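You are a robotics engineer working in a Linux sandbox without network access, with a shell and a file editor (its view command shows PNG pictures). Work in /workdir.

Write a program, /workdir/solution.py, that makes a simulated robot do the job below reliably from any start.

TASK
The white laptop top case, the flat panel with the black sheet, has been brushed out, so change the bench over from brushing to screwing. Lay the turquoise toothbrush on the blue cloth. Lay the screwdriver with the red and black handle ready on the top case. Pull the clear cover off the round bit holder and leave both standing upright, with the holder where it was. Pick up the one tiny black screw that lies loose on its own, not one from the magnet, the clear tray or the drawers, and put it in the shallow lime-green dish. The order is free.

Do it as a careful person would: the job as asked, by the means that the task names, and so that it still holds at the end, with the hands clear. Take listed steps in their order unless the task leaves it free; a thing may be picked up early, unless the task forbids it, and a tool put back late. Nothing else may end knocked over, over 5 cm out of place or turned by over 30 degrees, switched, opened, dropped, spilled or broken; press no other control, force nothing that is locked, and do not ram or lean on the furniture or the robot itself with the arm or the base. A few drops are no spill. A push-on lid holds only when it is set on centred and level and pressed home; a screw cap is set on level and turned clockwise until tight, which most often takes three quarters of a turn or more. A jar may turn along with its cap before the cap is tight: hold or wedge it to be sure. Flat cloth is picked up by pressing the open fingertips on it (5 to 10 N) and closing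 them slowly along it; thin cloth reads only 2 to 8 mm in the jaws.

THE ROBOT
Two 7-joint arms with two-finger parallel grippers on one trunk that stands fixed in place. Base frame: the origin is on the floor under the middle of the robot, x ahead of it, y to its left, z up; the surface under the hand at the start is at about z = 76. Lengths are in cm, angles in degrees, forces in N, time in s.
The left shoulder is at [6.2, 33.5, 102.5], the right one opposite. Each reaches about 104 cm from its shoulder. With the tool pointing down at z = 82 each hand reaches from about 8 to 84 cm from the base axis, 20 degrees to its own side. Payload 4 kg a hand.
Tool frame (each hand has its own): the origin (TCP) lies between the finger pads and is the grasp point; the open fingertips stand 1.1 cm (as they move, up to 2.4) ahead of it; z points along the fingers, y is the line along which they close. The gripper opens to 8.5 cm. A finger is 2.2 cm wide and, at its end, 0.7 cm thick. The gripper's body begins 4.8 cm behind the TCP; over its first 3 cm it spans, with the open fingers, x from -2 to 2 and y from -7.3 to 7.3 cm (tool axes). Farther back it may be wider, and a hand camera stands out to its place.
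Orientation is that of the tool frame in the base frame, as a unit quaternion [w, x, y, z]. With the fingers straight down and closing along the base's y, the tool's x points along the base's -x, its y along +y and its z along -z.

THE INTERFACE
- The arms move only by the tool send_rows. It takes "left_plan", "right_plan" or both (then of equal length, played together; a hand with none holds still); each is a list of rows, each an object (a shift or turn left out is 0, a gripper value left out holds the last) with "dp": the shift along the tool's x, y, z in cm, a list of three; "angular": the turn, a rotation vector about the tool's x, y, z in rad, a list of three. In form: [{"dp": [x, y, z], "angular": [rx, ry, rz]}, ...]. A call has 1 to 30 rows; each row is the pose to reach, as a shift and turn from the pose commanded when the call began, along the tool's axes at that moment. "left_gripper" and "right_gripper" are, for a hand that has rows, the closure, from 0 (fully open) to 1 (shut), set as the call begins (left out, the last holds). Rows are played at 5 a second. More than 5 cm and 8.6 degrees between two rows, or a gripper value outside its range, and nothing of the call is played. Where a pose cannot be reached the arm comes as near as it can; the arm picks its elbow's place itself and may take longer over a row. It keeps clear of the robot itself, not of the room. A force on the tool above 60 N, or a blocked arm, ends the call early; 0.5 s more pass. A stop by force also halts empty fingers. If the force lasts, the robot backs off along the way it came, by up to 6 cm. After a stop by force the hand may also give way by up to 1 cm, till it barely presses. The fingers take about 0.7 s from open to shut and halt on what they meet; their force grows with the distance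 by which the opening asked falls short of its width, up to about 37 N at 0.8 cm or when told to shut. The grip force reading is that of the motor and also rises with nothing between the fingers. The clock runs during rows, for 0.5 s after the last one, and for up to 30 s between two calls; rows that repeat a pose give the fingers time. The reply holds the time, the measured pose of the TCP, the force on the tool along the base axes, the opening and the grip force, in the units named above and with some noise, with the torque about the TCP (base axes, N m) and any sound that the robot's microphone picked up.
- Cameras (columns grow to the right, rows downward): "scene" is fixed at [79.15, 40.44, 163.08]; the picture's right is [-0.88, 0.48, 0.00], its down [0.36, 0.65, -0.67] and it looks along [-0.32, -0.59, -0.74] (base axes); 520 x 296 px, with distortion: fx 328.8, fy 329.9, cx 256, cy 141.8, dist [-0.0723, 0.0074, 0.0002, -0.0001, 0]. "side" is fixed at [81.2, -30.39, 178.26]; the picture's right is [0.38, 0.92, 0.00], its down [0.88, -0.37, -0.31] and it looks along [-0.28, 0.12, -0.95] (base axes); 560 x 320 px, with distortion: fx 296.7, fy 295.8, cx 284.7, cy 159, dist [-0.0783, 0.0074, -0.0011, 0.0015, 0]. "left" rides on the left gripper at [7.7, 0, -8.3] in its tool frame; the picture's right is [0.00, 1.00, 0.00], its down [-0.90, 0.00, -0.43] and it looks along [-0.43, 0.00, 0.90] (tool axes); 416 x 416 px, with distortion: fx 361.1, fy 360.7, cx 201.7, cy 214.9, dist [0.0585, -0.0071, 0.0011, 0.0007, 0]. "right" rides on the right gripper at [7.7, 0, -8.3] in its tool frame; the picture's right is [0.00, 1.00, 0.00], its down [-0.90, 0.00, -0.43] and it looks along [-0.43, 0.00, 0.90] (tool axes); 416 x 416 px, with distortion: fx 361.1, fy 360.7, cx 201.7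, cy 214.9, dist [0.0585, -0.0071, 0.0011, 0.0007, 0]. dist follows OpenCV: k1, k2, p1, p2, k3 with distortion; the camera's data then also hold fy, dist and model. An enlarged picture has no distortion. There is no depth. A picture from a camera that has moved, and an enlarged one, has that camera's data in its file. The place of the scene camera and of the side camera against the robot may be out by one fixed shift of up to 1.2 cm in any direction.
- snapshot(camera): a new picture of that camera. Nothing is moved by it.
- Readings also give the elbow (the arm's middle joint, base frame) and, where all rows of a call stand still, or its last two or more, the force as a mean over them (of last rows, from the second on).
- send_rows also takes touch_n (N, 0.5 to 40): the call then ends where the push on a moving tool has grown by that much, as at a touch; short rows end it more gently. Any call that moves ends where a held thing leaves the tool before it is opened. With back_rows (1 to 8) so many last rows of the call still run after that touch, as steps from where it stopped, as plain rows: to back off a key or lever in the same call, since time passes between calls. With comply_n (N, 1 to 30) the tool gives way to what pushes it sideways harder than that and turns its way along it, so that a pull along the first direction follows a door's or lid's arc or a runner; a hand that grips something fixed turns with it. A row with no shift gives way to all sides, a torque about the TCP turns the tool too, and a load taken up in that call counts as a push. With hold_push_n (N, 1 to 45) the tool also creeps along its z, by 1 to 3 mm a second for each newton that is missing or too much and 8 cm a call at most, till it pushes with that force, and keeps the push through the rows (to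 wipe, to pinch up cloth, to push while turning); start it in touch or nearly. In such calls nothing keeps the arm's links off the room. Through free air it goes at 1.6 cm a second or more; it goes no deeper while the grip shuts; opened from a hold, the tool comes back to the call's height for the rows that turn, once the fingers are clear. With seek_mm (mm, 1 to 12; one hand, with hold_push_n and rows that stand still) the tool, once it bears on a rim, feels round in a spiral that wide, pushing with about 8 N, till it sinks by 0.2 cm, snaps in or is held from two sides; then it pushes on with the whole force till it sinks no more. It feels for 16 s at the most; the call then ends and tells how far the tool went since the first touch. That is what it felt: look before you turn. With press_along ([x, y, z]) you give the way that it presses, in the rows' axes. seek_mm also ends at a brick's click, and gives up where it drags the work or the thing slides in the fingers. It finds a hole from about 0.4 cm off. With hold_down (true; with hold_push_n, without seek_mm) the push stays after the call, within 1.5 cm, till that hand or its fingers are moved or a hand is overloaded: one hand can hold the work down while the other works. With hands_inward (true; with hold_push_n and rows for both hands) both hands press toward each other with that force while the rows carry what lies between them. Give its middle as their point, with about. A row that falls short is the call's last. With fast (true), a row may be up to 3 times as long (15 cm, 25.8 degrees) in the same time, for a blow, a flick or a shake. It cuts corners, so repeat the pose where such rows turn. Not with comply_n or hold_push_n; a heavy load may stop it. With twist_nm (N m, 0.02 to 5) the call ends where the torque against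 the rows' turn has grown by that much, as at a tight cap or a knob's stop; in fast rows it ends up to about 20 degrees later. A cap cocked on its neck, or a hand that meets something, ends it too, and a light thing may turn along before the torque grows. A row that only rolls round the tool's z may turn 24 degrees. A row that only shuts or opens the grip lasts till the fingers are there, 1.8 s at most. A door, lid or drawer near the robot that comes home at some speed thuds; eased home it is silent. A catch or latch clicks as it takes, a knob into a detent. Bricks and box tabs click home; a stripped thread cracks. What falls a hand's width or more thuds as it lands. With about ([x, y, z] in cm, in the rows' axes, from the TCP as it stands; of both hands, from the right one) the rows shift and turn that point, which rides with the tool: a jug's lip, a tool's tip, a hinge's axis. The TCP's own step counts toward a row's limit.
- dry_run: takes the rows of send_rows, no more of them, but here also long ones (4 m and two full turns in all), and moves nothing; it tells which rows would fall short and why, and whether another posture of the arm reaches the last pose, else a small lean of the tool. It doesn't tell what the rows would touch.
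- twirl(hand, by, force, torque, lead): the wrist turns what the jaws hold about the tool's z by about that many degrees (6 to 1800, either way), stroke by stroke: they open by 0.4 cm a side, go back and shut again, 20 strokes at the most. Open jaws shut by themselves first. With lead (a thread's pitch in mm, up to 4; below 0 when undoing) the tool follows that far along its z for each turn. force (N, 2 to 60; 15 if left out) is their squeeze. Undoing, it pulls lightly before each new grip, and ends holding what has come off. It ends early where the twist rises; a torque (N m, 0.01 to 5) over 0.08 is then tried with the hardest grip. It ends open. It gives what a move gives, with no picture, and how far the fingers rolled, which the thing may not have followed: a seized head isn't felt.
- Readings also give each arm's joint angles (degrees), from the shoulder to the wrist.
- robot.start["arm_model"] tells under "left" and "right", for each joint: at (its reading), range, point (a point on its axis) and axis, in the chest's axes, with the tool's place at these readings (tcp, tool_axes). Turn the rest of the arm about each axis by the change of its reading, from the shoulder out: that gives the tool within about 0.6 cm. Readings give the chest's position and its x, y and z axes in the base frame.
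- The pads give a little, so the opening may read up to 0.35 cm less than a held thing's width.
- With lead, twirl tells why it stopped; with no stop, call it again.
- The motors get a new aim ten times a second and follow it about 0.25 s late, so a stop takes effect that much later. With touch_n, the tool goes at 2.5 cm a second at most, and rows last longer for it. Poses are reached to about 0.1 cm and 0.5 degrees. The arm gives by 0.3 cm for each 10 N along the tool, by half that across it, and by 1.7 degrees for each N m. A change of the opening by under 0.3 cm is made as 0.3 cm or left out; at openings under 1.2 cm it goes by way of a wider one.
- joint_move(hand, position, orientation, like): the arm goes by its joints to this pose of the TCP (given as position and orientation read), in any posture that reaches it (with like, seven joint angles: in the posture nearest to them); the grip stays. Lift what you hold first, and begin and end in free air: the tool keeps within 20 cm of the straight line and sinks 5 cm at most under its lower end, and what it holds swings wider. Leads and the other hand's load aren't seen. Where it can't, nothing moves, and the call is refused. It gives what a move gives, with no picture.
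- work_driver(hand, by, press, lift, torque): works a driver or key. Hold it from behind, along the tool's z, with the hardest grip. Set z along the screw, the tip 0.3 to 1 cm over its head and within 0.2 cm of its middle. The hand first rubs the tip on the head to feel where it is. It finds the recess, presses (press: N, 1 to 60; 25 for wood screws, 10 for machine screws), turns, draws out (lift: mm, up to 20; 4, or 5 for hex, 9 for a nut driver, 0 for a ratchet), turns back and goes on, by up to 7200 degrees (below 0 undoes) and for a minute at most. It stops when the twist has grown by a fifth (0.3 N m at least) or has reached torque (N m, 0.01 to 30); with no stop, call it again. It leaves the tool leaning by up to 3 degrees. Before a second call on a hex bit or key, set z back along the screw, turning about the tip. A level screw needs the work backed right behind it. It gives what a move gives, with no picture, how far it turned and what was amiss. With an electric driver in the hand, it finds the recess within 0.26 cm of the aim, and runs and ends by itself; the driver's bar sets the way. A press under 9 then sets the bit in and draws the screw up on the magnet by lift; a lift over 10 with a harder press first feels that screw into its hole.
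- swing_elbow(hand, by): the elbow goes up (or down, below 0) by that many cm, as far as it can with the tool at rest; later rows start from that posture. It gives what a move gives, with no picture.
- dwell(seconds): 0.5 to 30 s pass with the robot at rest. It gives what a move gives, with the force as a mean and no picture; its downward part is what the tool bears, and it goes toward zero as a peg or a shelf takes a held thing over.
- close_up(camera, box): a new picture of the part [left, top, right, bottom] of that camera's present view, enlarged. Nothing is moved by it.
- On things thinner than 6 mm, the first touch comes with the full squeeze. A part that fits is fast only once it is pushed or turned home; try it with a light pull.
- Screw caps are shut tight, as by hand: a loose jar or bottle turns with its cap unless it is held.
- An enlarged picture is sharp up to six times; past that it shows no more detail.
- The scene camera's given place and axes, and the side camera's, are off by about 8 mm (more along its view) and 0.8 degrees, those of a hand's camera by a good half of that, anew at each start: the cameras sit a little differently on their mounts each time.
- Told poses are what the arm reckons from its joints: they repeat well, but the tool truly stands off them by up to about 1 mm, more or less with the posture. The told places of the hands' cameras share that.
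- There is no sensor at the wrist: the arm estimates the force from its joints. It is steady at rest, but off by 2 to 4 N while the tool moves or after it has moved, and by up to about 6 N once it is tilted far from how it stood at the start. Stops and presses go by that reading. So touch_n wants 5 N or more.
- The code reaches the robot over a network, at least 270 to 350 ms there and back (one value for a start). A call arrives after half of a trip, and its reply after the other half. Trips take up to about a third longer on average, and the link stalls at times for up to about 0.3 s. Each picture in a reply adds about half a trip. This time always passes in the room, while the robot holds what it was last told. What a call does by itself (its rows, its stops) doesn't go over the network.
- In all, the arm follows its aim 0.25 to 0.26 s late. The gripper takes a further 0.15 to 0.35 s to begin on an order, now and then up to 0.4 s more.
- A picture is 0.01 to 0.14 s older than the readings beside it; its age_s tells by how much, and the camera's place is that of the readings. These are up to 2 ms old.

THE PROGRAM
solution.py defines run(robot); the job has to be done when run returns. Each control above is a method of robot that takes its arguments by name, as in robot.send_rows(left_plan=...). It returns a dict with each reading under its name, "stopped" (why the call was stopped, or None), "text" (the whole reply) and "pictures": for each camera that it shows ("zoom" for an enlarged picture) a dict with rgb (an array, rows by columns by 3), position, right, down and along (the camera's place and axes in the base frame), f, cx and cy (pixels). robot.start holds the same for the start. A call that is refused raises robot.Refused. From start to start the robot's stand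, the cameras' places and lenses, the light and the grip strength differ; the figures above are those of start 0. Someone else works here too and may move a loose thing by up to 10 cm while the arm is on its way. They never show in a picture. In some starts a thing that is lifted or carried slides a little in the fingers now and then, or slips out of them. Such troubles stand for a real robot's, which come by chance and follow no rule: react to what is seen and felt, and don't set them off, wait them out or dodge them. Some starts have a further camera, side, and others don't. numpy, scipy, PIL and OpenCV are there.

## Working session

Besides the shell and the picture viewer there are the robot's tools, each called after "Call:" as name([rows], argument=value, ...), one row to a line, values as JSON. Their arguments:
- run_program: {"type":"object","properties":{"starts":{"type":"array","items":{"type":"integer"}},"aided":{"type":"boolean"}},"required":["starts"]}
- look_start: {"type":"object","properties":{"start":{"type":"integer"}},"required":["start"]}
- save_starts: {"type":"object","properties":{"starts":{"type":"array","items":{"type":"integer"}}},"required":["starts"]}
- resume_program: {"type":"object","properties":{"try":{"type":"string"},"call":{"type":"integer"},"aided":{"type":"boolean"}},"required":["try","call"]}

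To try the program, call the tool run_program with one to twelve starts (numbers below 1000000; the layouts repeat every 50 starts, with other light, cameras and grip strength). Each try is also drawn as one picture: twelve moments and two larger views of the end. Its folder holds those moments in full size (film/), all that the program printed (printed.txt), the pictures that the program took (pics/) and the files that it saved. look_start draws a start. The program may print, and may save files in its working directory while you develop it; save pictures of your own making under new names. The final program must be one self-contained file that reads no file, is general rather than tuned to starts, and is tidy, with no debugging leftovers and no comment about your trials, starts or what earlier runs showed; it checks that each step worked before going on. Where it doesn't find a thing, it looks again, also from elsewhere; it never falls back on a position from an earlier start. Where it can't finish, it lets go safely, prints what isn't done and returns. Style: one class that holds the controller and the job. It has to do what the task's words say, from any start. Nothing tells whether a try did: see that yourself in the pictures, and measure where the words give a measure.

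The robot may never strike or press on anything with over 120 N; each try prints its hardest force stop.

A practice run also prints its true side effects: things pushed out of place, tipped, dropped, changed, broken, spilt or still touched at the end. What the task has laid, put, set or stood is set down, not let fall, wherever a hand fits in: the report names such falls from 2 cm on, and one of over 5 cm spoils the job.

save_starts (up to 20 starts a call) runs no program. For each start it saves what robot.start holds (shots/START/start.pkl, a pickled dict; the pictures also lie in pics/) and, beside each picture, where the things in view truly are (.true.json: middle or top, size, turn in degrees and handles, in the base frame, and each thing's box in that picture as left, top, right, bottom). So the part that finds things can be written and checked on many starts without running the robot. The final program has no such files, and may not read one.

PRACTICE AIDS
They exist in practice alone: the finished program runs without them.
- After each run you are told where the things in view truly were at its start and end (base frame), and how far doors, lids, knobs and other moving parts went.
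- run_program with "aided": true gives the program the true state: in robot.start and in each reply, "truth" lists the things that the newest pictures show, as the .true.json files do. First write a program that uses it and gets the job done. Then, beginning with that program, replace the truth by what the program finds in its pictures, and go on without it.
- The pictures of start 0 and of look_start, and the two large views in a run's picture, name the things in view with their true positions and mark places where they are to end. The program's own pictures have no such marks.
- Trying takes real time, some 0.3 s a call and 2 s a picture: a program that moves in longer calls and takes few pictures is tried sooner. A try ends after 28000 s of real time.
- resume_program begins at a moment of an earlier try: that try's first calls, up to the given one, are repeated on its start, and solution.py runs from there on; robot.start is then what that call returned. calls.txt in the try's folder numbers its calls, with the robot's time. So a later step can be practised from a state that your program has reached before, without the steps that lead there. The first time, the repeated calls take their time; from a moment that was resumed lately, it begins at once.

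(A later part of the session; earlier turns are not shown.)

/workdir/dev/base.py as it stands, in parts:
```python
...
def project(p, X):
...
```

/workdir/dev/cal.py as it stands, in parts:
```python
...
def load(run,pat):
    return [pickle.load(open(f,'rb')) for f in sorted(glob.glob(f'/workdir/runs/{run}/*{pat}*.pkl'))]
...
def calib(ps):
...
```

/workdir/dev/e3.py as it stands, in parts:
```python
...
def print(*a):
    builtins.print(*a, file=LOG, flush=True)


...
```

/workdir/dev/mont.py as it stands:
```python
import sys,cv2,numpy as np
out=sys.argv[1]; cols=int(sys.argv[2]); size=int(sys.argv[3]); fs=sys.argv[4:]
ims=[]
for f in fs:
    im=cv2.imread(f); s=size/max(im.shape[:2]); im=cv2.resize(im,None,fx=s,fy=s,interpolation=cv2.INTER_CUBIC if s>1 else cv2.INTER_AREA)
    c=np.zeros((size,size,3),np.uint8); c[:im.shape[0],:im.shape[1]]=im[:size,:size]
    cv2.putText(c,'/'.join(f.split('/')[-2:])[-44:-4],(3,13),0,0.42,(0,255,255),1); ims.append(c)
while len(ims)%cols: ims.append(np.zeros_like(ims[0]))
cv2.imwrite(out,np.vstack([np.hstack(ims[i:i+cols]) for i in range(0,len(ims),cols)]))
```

```bash
cd /workdir/runs; grep -h JM 009*/log.txt; for s in 2 16; do echo == $s; grep -n -B3 -A3 -E 'held thing' 009_start$s/log.txt | cut -c1-170; grep CHANGE 009_start$s/log.txt| cut -c1-120; done; grep -c 'held thing' 009*/log.txt; grep -h HEARD 009*/log.txt | sort | uniq -c
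python3 - <<'E'
import re,glob,numpy as np
for f in sorted(glob.glob('009*/log.txt')):
    Q=[]
    for l in open(f):
        m=re.match(r'move (\w+) (\[.*?\]) err \[(.*?)\] (\S+) .* (\[.*?\]) t',l)
        if m:
            e=np.array(m[3].split(),float)
            if m[1]=='right': Q.append(eval(m[5]))
            if 'None' in l and (abs(e).max()>.35 or float(m[4])>1): print(f,l.strip()[:200])
    print(f,np.min(Q,0),np.max(Q,0))
E
cd 009_start16; python3 ../../dev/mont.py /tmp/m.png 4 400 *cal_*png *survey*png *holderz*png *holderside*png *rodnear*png *screwz*png
```

```text
JM [-12.7, 13.3, 0.3, 81.1, -0.2, 85.6, 13.0] None 7.4
JM [0.0, 20.6, 0.3, 78.3, -0.1, 80.8, 0.5] None 15.3
JM [-11.0, 13.1, 2.6, 81.4, -0.7, 85.4, 13.8] None 7.2
JM [1.4, 21.0, 2.3, 77.8, -0.7, 81.5, 0.7] None 15.7
JM [-12.4, 13.3, 0.4, 81.3, 0.1, 85.5, 12.8] None 7.5
JM [0.8, 20.7, 1.5, 78.2, -0.5, 81.0, 0.8] None 15.4
JM [-12.5, 13.1, 0.5, 81.5, 0.1, 85.2, 13.0] None 7.4
JM [0.9, 20.7, 1.3, 78.2, -0.2, 81.2, 0.6] None 15.8
JM [-12.4, 13.3, 0.6, 81.3, -0.1, 85.4, 13.2] None 7.4
JM [-1.1, 21.0, -1.3, 77.9, 0.4, 81.3, -0.1] None 16.0
JM [-11.5, 13.1, 1.8, 81.6, -0.4, 85.2, 13.1] None 7.4
JM [0.3, 21.0, 0.6, 77.9, -0.2, 81.4, 0.4] None 15.9
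JM [-11.0, 13.2, 2.6, 81.2, -0.6, 85.6, 13.4] None 7.4
JM [-1.0, 20.9, -1.4, 77.9, 0.7, 81.2, -0.3] None 15.7
JM [-11.3, 13.3, 2.4, 81.2, -0.7, 85.6, 13.8] None 7.3
JM [1.0, 20.7, 1.9, 78.2, -0.8, 81.0, 1.0] None 16.0
== 2
59-  CHANGE reply old toothbrush [76.0, -19.3, 77.3] -> [76.0, -19.3, 77.3] 36.0 4
60-move right [ 74.08 -20.84  78.91] err [0. 0. 0.] 0.0 F [1.0, 0.9, 1.7] w 1.44 40.4 None [-18.5, 68.8, -57.8, 69.6, 57.9, 50.2, -2.4] t 136.1
61-  CHANGE reply old toothbrush [76.0, -19.3, 77.3] -> [75.7, -19.7, 77.2] 36.0 4
62:move right [ 74.09 -20.74  82.1 ] err [-0.01  0.01  0.05] 0.14 F [2.6, -0.8, 2.0] w 0.0 28.4  row 4 (right hand): the held thing left the tool; the comma [-18.5, 66.3,
63-move right [55.61 12.11 82.1 ] err [ 0.01 -0.04  0.03] 0.39 F [3.7, 0.3, 0.1] w 0.0 28.4 None [16.9, 60.2, -51.9, 77.4, 61.3, 48.9, -36.7] t 143.1
64-move right [55.61 12.11 78.6 ] err [0.03 0.03 0.34] 0.32 F [0.1, -0.7, 5.0] w 0.0 28.1 None [17.6, 62.3, -49.4, 78.5, 63.4, 45.1, -38.2] t 148.0
65-  CHANGE reply microfibre cloth [57.3, 13.8, 76.3] -> [57.4, 13.5, 76.3] None None
  CHANGE reply clear bit cover [51.0, -40.0, 83.0] -> [51.0, -40.1, 83.7] -89.0 0
  CHANGE reply clear bit cover [51.0, -40.1, 83.7] -> [51.0, -40.0, 84.1] -89.0 0
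  CHANGE reply clear bit cover [51.0, -40.0, 84.1] -> [51.1, -40.0, 85.3] -89.0 0
  CHANGE reply clear bit cover [51.1, -40.0, 85.3] -> [50.9, -40.0, 86.9] -90.0 0
  CHANGE reply clear bit cover [50.9, -40.0, 86.8] -> [43.3, -35.4, 86.7] -89.0 2
  CHANGE reply clear bit cover [43.3, -35.4, 86.7] -> [43.4, -35.3, 81.0] -89.0 2
  CHANGE reply clear bit cover [43.4, -35.3, 81.0] -> [43.4, -35.4, 80.2] -89.0 2
  CHANGE reply clear bit cover [43.4, -35.4, 80.2] -> [43.2, -35.2, 80.1] -89.0 0
  CHANGE reply bit holder [50.9, -40.0, 78.3] -> [50.9, -40.0, 78.4] -89.0 0
  CHANGE reply old toothbrush [76.0, -19.3, 77.3] -> [76.0, -19.3, 77.3] 36.0 4
  CHANGE reply old toothbrush [76.0, -19.3, 77.3] -> [75.7, -19.7, 77.2] 36.0 4
  CHANGE reply microfibre cloth [57.3, 13.8, 76.3] -> [57.4, 13.5, 76.3] None None
  CHANGE reply red precision screwdriver [67.1, -2.0, 76.8] -> [67.1, -2.0, 79.9] -90.0 90
  CHANGE reply red precision screwdriver [67.1, -2.0, 79.9] -> [88.3, -4.6, 80.0] -71.0 90
  CHANGE reply red precision screwdriver [88.3, -4.6, 80.0] -> [88.3, -4.4, 77.5] -70.0 90
  CHANGE reply bracket screw [73.0, -33.0, 76.3] -> [73.0, -32.8, 76.4] -90.0 13
  CHANGE reply bracket screw [73.0, -32.8, 76.4] -> [72.8, -32.9, 79.4] -90.0 14
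  CHANGE reply bracket screw [72.8, -32.9, 79.3] -> [55.0, -22.0, 79.3] -90.0 14
  CHANGE reply bracket screw [55.0, -22.0, 79.3] -> [54.9, -21.9, 77.0] -89.0 15
  CHANGE reply bracket screw [54.9, -21.9, 77.0] -> [54.9, -21.9, 76.6] -90.0 15
  CHANGE reply bracket screw [54.9, -21.9, 76.6] -> [55.0, -22.0, 76.5] -128.0 62
== 16
59-move right [ 79.09 -25.74  78.9 ] err [-0.05  0.03 -0.03] 0.07 F [-2.5, 0.6, 1.8] w 4.0 0.0 None [-20.2, 76.1, -66.3, 55.6, 62.0, 59.4, 8.0] t 134.6
60-  CHANGE reply old toothbrush [81.0, -24.3, 77.3] -> [81.0, -24.3, 77.3] 36.0 4
61-move right [ 79.04 -25.71  78.87] err [-0.01  0.    0.03] 0.0 F [-2.5, 0.5, 1.9] w 1.45 42.6 None [-20.3, 76.0, -66.4, 55.6, 61.9, 59.4, 8.0] t 137.6
62:move right [ 79.09 -25.74  82.1 ] err [ 0.04 -0.05 -0.  ] 0.06 F [-1.4, -0.4, -0.5] w 0.0 34.0  row 4 (right hand): the held thing left the tool; the comma [-20.0, 73.
63-move right [60.61  7.11 82.1 ] err [ 0.01  0.   -0.01] 0.23 F [0.3, 0.0, 1.6] w 0.0 33.3 None [8.0, 64.5, -59.9, 75.5, 66.7, 53.0, -31.0] t 144.3
64-move right [60.61  7.11 78.6 ] err [ 0.   -0.01  0.38] 0.41 F [-2.0, 0.3, 3.0] w 0.0 33.1  row 18 (right hand): the force on the tool changed by as mu [8.4, 66.6, -57.
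65-  CHANGE reply microfibre cloth [62.3, 8.8, 76.3] -> [62.3, 8.6, 76.3] None None
  CHANGE reply bit holder [56.0, -45.0, 78.3] -> [56.0, -45.0, 78.4] -91.0 0
  CHANGE reply clear bit cover [56.0, -45.0, 82.9] -> [56.0, -45.0, 82.9] -91.0 0
  CHANGE reply clear bit cover [56.0, -45.1, 83.0] -> [56.0, -45.2, 83.7] -91.0 0
  CHANGE reply bit holder [56.0, -45.1, 78.4] -> [56.0, -45.0, 78.4] -90.0 0
  CHANGE reply clear bit cover [56.0, -45.2, 83.7] -> [56.1, -45.1, 84.2] -91.0 0
  CHANGE reply clear bit cover [56.1, -45.1, 84.2] -> [56.0, -45.1, 85.3] -90.0 0
  CHANGE reply clear bit cover [56.0, -45.1, 85.3] -> [56.0, -45.1, 86.9] -90.0 0
  CHANGE reply clear bit cover [56.0, -45.1, 86.8] -> [48.6, -40.6, 86.9] -90.0 0
  CHANGE reply clear bit cover [48.6, -40.6, 86.9] -> [48.5, -40.6, 81.1] -90.0 0
  CHANGE reply clear bit cover [48.5, -40.6, 81.1] -> [48.5, -40.6, 80.1] -91.0 0
  CHANGE reply old toothbrush [81.0, -24.3, 77.3] -> [81.0, -24.3, 77.3] 36.0 4
  CHANGE reply microfibre cloth [62.3, 8.8, 76.3] -> [62.3, 8.6, 76.3] None None
  CHANGE reply red precision screwdriver [72.1, -7.1, 76.8] -> [72.1, -7.1, 80.0] -90.0 90
  CHANGE reply red precision screwdriver [72.1, -7.1, 80.0] -> [93.3, -9.7, 80.0] -75.0 90
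  CHANGE reply red precision screwdriver [93.3, -9.8, 80.0] -> [93.3, -9.7, 77.4] -75.0 91
  CHANGE reply bracket screw [78.0, -38.0, 76.4] -> [77.9, -38.0, 79.3] -90.0 4
  CHANGE reply bracket screw [77.9, -38.0, 79.3] -> [60.0, -27.0, 79.5] -85.0 4
  CHANGE reply bracket screw [60.0, -27.0, 79.5] -> [59.9, -27.1, 77.2] -85.0 4
  CHANGE reply bracket screw [59.9, -27.1, 77.2] -> [60.0, -27.1, 76.8] -85.0 4
  CHANGE reply bracket screw [60.0, -27.1, 76.8] -> [60.0, -27.1, 76.6] -82.0 0
009_start11/log.txt:0
009_start13/log.txt:0
009_start16/log.txt:1
009_start18/log.txt:0
009_start2/log.txt:1
009_start20/log.txt:0
009_start23/log.txt:0
009_start9/log.txt:0
      8   HEARD pop
009_start11/log.txt [ -44.6   11.5  -72.3   45.8   -5.2 -103.9 -165.2] [ 91.9  71.6 118.2 145.1 161.1  69.8 -15.4]
009_start13/log.txt move left [ 50.74 -49.51  82.82] err [-0.01 -0.01 -0.36] 0.41 F [-1.2, 0.9, -1.6] w 4.32 23.4 None [62.3, 74.5, 2.4, 53.8, 3.1, -16.0, -5.5] t 76.9
009_start13/log.txt move left [ 43.24 -45.01  79.22] err [ 0.08 -0.05  0.4 ] 0.12 F [-2.9, 0.9, 3.5] w 4.32 23.6 None [69.4, 70.2, 7.2, 74.5, -3.8, -32.3, -5.0] t 93.3
009_start13/log.txt [ -94.9   20.9 -110.9   42.    -5.1   16.2 -114.7] [ 16.8 111.3  15.  144.8 126.5  91.8  80.5]
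009_start16/log.txt move right [59.62  6.78 97.19] err [-0.42  0.11  0.14] 0.53 F [-1.3, -1.1, 1.2] w 8.48 0.0 None [5.6, 51.1, -66.6, 75.8, 61.3, 60.3, -37.4] t 124.2
009_start16/log.txt [ -82.3   24.1 -109.2   14.1   -5.8   19.9 -113.8] [ 20.6 110.8  16.1 145.  127.9  91.   75.7]
009_start18/log.txt [-161.1  -66.2 -144.1   61.9  -77.1   17.2 -111.5] [ 16.9 110.7  15.9 145.  126.5  90.5  80.5]
009_start2/log.txt move right [55.61 12.15 84.97] err [-0.05 -0.06 -0.41] 0.4 F [2.1, -0.6, 0.8] w 3.01 0.1 None [16.8, 57.7, -52.1, 77.2, 58.9, 49.8, -34.7] t 152.6
009_start2/log.txt [ -94.2   14.1 -112.1   44.5   -4.    14.1 -110.5] [ 35.6 111.2  14.  144.9 126.4  90.7  70.6]
009_start20/log.txt move left [ 43.21 -35.02  79.22] err [-0.   -0.06  0.51] 0.46 F [-0.3, 0.6, 7.2] w 4.32 26.3 None [64.1, 64.4, 2.4, 95.3, -4.2, -47.8, -0.7] t 91.9
009_start20/log.txt move left [ 39.56 -29.09  81.71] err [ 0.01 -0.04 -0.42] 0.22 F [0.5, -2.7, 1.6] w 8.53 0.1 None [64.9, 59.7, 1.8, 110.0, -5.4, -57.8, -0.6] t 96.7
009_start20/log.txt [ -93.1   12.5 -112.8   44.9   -5.3   14.2 -111. ] [ 34.2 110.2  15.4 145.  126.7  90.5  71.6]
009_start23/log.txt move left [ 43.22 -40.02  79.22] err [ 0.06 -0.09  0.53] 0.14 F [-2.1, 2.3, 3.2] w 4.32 17.5 None [67.3, 66.8, 5.3, 85.4, -4.1, -39.9, -3.1] t 89.2
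009_start23/log.txt move left [ 39.82 -34.02  81.83] err [-0.11 -0.05 -0.41] 0.14 F [-3.1, -0.6, 0.9] w 8.51 0.0 None [68.0, 61.0, 4.6, 101.3, -4.4, -50.0, -2.9] t 94.8
009_start23/log.txt [ -45.    10.8  -72.1   47.3   -4.2 -102.8 -164.7] [ 93.2  71.4 118.5 144.9 161.2  69.4 -15.8]
009_start9/log.txt move left [ 40. -12. 100.] err [ 0.37  0.1  -0.2 ] 0.52 F [-1.4, -1.5, -1.1] w 8.52 0.0 None [32.2, 19.5, -22.4, 105.3, 7.2, 21.9, 2.5] t 65.3
009_start9/log.txt move left [ 38.25 -40.    79.22] err [ 0.   -0.04  0.49] 0.19 F [-1.9, -0.5, 4.1] w 4.36 21.0 None [70.7, 65.5, 4.8, 90.3, -5.2, -43.5, -2.3] t 98.5
009_start9/log.txt move left [ 35.07 -33.78  81.7 ] err [-0.01  0.07 -0.39] 0.11 F [0.2, -2.8, 0.2] w 8.52 0.0 None [71.2, 60.2, 4.0, 105.9, -5.5, -53.7, -2.2] t 103.7
009_start9/log.txt [-165.   -66.5 -142.5   61.4  -89.8   14.3 -112.7] [ 16.8 110.9  15.  145.  127.3  89.4  82.4]
```

View /tmp/m.png

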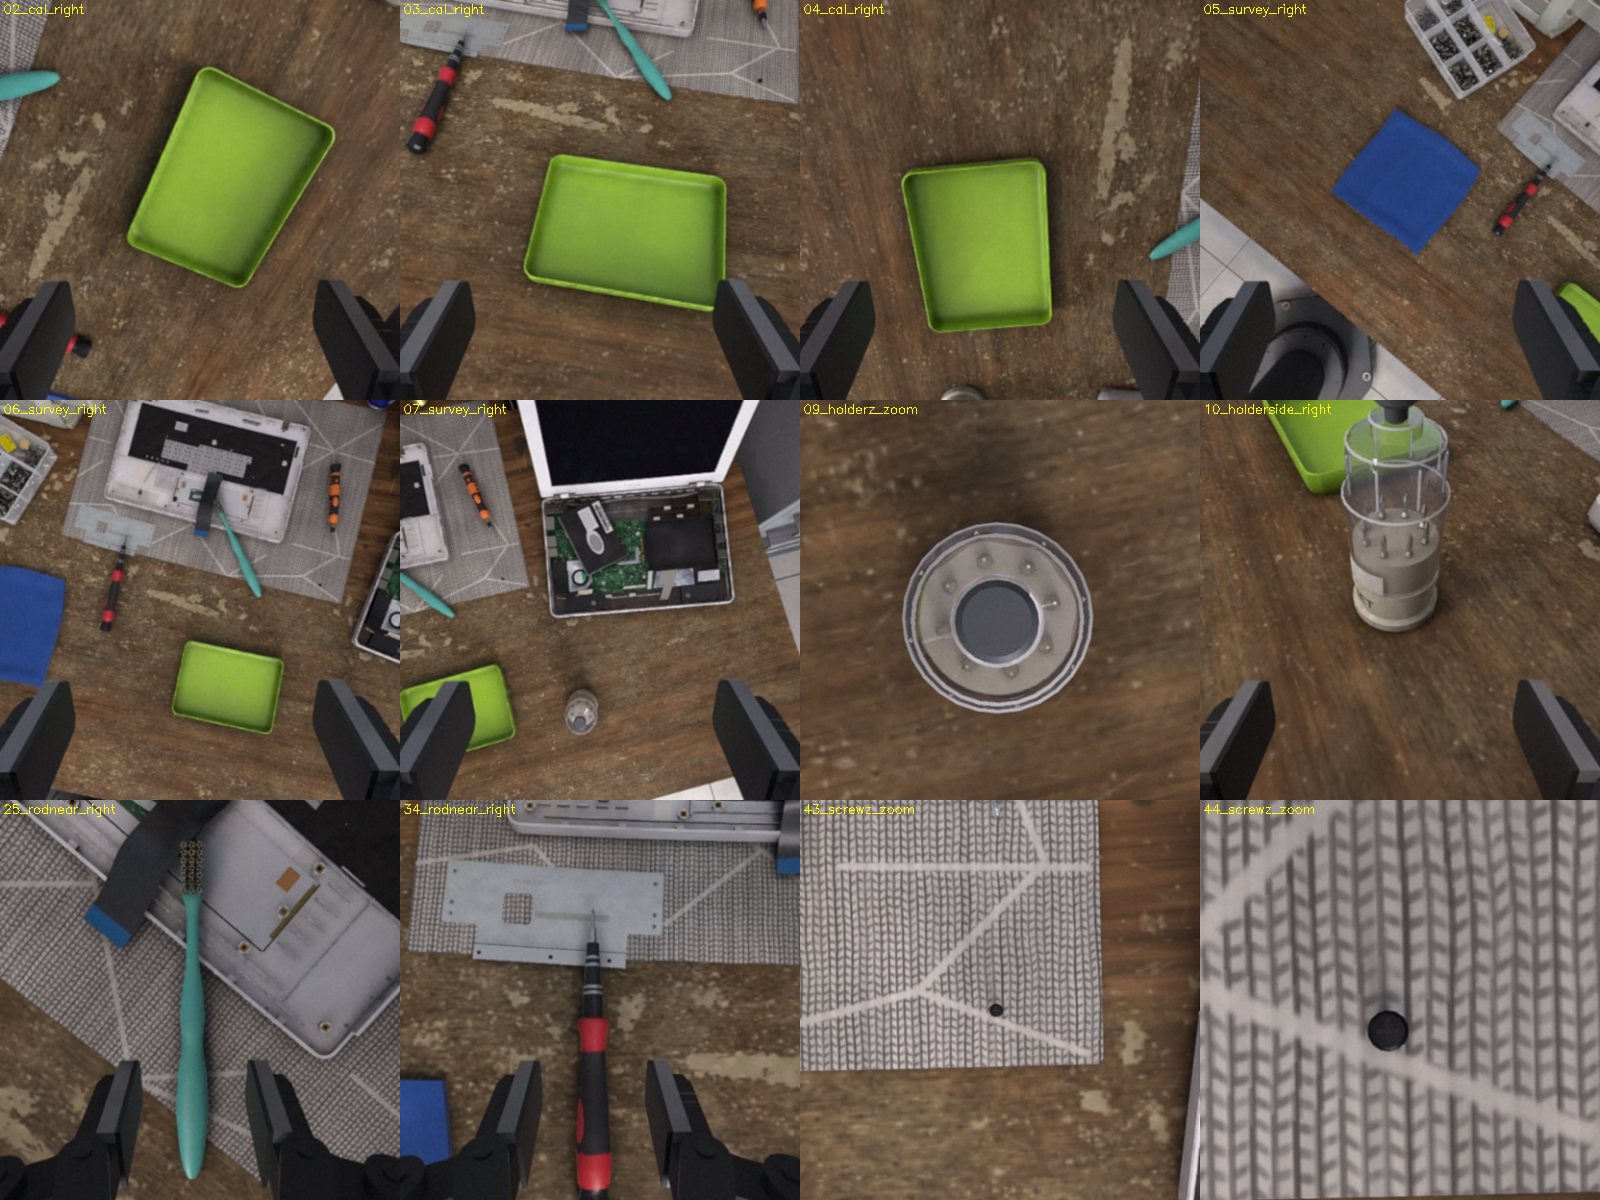

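```bash
cd /workdir/dev; cat > data.py <<'E'
import pickle,glob,json,os,numpy as np,cv2
from scipy.spatial.transform import Rotation as Rot
from cal import calib
from base import project
def fixed(p,x):
    A=np.stack([p['right'],p['down'],p['along']],1); q=dict(p); q['position']=p['position']+A@x[:3]
    B=A@Rot.from_rotvec(x[3:6]/57.3).as_matrix(); q['right'],q['down'],q['along']=B.T; return q
def pics(run,pat):
    out=[]
    for f in sorted(glob.glob(f'{run}/*_{pat}.pkl')):
        r=pickle.load(open(f,'rb')); p=r['pictures'].get('right') or r['pictures'].get('zoom'); p['state']=r.get('state'); p['truth']=r.get('truth'); p['file']=f; out.append(p)
    return out
def cal(run):
    f=run+'/cal.npy'
    if not os.path.exists(f): np.save(f,calib(pics(run,'start')+pics(run,'cal')+pics(run,'survey'))[0])
    return np.load(f)
def holder(run):
    return np.array([t for t in pics(run,'start')[0]['truth'] if t['name']=='bit holder'][0]['centre'][:2]+[76])
def ortho(p,c,half,z,s):
    g=np.arange(-half,half,1/s); X,Y=np.meshgrid(c[0]+g,c[1]+g,indexing='ij')
    uv=project(p,np.stack([X,Y,X*0+z],-1)).astype(np.float32)
    return cv2.remap(p['rgb'],uv[...,0],uv[...,1],cv2.INTER_LINEAR)
RUNS=sorted(glob.glob('/workdir/runs/009*'))+['/workdir/runs/007_start1','/workdir/runs/008_start7','/workdir/runs/008_start4']
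E
cat > /tmp/a.py <<'E'
import sys; sys.path.insert(0,'/workdir/dev')
from data import *
np.set_printoptions(precision=2,suppress=True,linewidth=200)
for run in RUNS: print(run[-8:],cal(run))
pts=dict(case=[33,38,.6],mat=[23,11,.1],wood=[-4,30,0],wood2=[8,7,0],dish=[4,18,.4],cloth=[6,53,.3],brush=[22.5,18.8,1],red=[11.3,38,1.3],sheet=[42,36,.7])
S={k:[] for k in pts}; RAW={k:[] for k in pts}
for s in os.listdir('/workdir/shots'):
    d=pickle.load(open(f'/workdir/shots/{s}/start.pkl','rb')); H=[t for t in json.load(open(f'/workdir/shots/{s}/pics/000_side.true.json'))['things'] if t['name']=='bit holder'][0]['centre'][:2]+[76]
    for c in ('left','right'):
        p=d['pictures'][c]; im=cv2.blur(p['rgb'].astype(np.float32),(3,3))
        a=im[140:].reshape(-1,3); a=a[a.max(1)<250]; w=np.median(a[a.min(1)>=np.percentile(a.min(1),94)],0); im=im/w*w.mean()
        for k,o in pts.items():
            u,v=project(p,np.add(H,o)).round().astype(int)
            if 9<u<406 and 9<v<406 and (v<270 or 110<u<320):
                q=im[v-8:v+9,u-8:u+9].reshape(-1,3)
                if k=='brush': q=q[np.argsort(q[:,0]/q[:,1])[:25]]
                if k=='red': q=q[np.argsort(-q[:,0]/(q[:,1]+10))[:20]]
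                m=np.median(q,0); S[k].append(np.r_[cv2.cvtColor(m[None,None].astype(np.float32),cv2.COLOR_RGB2HSV)[0,0],m/m.sum(),w/w[1]])
for k,v in S.items(): print(k,len(v)); print(np.percentile(v,[0,10,90,100],axis=0))
run=RUNS[0]; H=holder(run); x=cal(run)
p=fixed(pics(run,'case')[0],x)
c=H+[37.3,27.9,0]; a=np.radians(-3); g=np.arange(-16,16,1/25); U,V=np.meshgrid(g,g,indexing='ij')
uv=project(p,np.stack([c[0]+U*np.cos(a)-V*np.sin(a),c[1]+U*np.sin(a)+V*np.cos(a),U*0+76.7],-1)).astype(np.float32)
im=cv2.remap(p['rgb'],uv[...,0],uv[...,1],cv2.INTER_LINEAR); im[::50,::5]=im[::5,::50]=(255,255,0)
p=fixed(pics(run,'rod')[1],x); im2=ortho(p,H+[16.1,38,0],10,76.8,40)[:,300:500]; im2[::40,::5]=(255,255,0)
p=fixed(pics(run,'rod')[0],x); c=H+[25,20.7,0]; a=np.radians(37); g=np.arange(-10,10,1/40); U,V=np.meshgrid(g,g,indexing='ij')
uv=project(p,np.stack([c[0]+U*np.cos(a)-V*np.sin(a),c[1]+U*np.sin(a)+V*np.cos(a),U*0+77],-1)).astype(np.float32)
im3=cv2.remap(p['rgb'],uv[...,0],uv[...,1],cv2.INTER_LINEAR)[:,300:500]; im3[::40,::5]=(255,255,0)
p=fixed(pics(run,'holderside')[0],x); im4=cv2.resize(p['rgb'],None,fx=3,fy=3,interpolation=cv2.INTER_CUBIC)
t=np.linspace(0,6.283,24)
for r,h in ((2.25,0),(2.25,.5),(2.15,2.8),(1.95,4.7),(2.15,7.4),(1.8,9.2),(1,9.9)):
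    for u,v in project(p,H+np.c_[r*np.cos(t),r*np.sin(t),t*0+h]): cv2.circle(im4,(int(u*3+1),int(v*3+1)),1,(255,0,0),-1)
cv2.imwrite('/tmp/m.png',np.hstack([im,im2,im3,im4[:800,400:850]])[...,::-1])
E
python3 /tmp/a.py
```

```text
_start11 [-0.16 -0.11 -0.77 -0.65 -0.03 -0.11 75.92]
_start13 [ 0.14  0.15  0.44 -0.41 -0.38 -0.3  75.8 ]
_start16 [ 0.04 -0.56 -0.44 -0.56  0.07  0.2  75.8 ]
_start18 [ 0.15  0.   -0.82  0.15  0.3   0.1  76.18]
9_start2 [-0.23 -0.33 -0.24  0.14 -0.11  0.26 75.97]
_start20 [ 0.46  0.14 -0.04 -0.67 -0.3  -0.35 75.88]
_start23 [-0.05 -0.02 -0.25 -0.35  0.36 -0.22 76.01]
9_start9 [ 0.06  0.32 -0.48 -0.27  0.24 -0.47 76.01]
7_start1 [ 0.25  0.13  0.23 -0.56 -0.05  0.24 76.11]
8_start7 [-0.24 -0.27  0.87  0.   -0.02  0.43 76.06]
8_start4 [ 0.04 -0.01  0.21  0.47 -0.4   0.49 75.83]
case 55
[[  1.28   0.   166.59   0.33   0.33   0.31   0.94   1.     0.92]
 [ 19.94   0.02 176.45   0.34   0.33   0.32   0.97   1.     0.95]
 [297.16   0.06 246.94   0.34   0.34   0.33   1.05   1.     1.02]
 [353.18   0.1  259.24   0.35   0.34   0.34   1.08   1.     1.06]]
mat 56
[[ 21.37   0.02 116.31   0.34   0.33   0.32   0.96   1.     0.94]
 [ 28.4    0.04 137.02   0.34   0.33   0.32   0.99   1.     0.96]
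 [ 38.63   0.07 176.16   0.34   0.34   0.33   1.07   1.     1.02]
 [ 44.57   0.09 204.05   0.35   0.34   0.33   1.1    1.     1.06]]
wood 71
[[ 28.27   0.37  88.02   0.41   0.33   0.23   0.94   1.     0.92]
 [ 29.45   0.4  103.68   0.41   0.33   0.24   0.98   1.     0.95]
 [ 32.2    0.44 142.89   0.43   0.34   0.25   1.06   1.     1.03]
 [ 32.84   0.47 179.74   0.43   0.34   0.26   1.08   1.     1.06]]
wood2 57
[[ 30.42   0.4   84.7    0.41   0.33   0.23   0.96   1.     0.94]
 [ 31.49   0.41  94.19   0.42   0.34   0.24   0.99   1.     0.96]
 [ 32.89   0.44 122.69   0.42   0.34   0.25   1.07   1.     1.02]
 [ 33.28   0.46 155.85   0.43   0.34   0.25   1.1    1.     1.06]]
dish 59
[[ 74.     0.58 154.28   0.36   0.45   0.14   0.96   1.     0.94]
 [ 78.7    0.64 176.98   0.37   0.46   0.15   0.99   1.     0.96]
 [ 80.63   0.69 232.95   0.37   0.48   0.17   1.07   1.     1.02]
 [ 81.22   0.71 256.95   0.38   0.49   0.19   1.1    1.     1.06]]
cloth 57
[[219.62   0.64 108.25   0.16   0.28   0.52   0.94   1.     0.92]
 [220.01   0.67 122.98   0.16   0.29   0.53   0.98   1.     0.95]
 [221.44   0.7  161.71   0.18   0.29   0.55   1.05   1.     1.02]
 [221.97   0.71 206.96   0.19   0.29   0.56   1.08   1.     1.06]]
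brush 46
[[170.8    0.46 137.28   0.2    0.4    0.38   0.96   1.     0.94]
 [172.34   0.47 156.37   0.21   0.4    0.38   0.99   1.     0.96]
 [174.48   0.49 203.     0.21   0.41   0.39   1.06   1.     1.03]
 [177.82   0.5  240.89   0.22   0.41   0.39   1.08   1.     1.06]]
red 63
[[353.78   0.65 108.84   0.57   0.15   0.19   0.94   1.     0.92]
 [354.46   0.7  153.23   0.61   0.16   0.2    0.97   1.     0.96]
 [355.95   0.75 213.53   0.64   0.18   0.22   1.05   1.     1.03]
 [356.2    0.76 236.31   0.65   0.2    0.23   1.08   1.     1.06]]
sheet 43
[[  9.93   0.    26.12   0.33   0.32   0.32   0.94   1.     0.92]
 [ 18.81   0.01  29.54   0.33   0.33   0.33   0.97   1.     0.95]
 [349.29   0.06  43.18   0.34   0.33   0.34   1.04   1.     1.03]
 [358.87   0.07  54.27   0.35   0.33   0.35   1.08   1.     1.06]]
```

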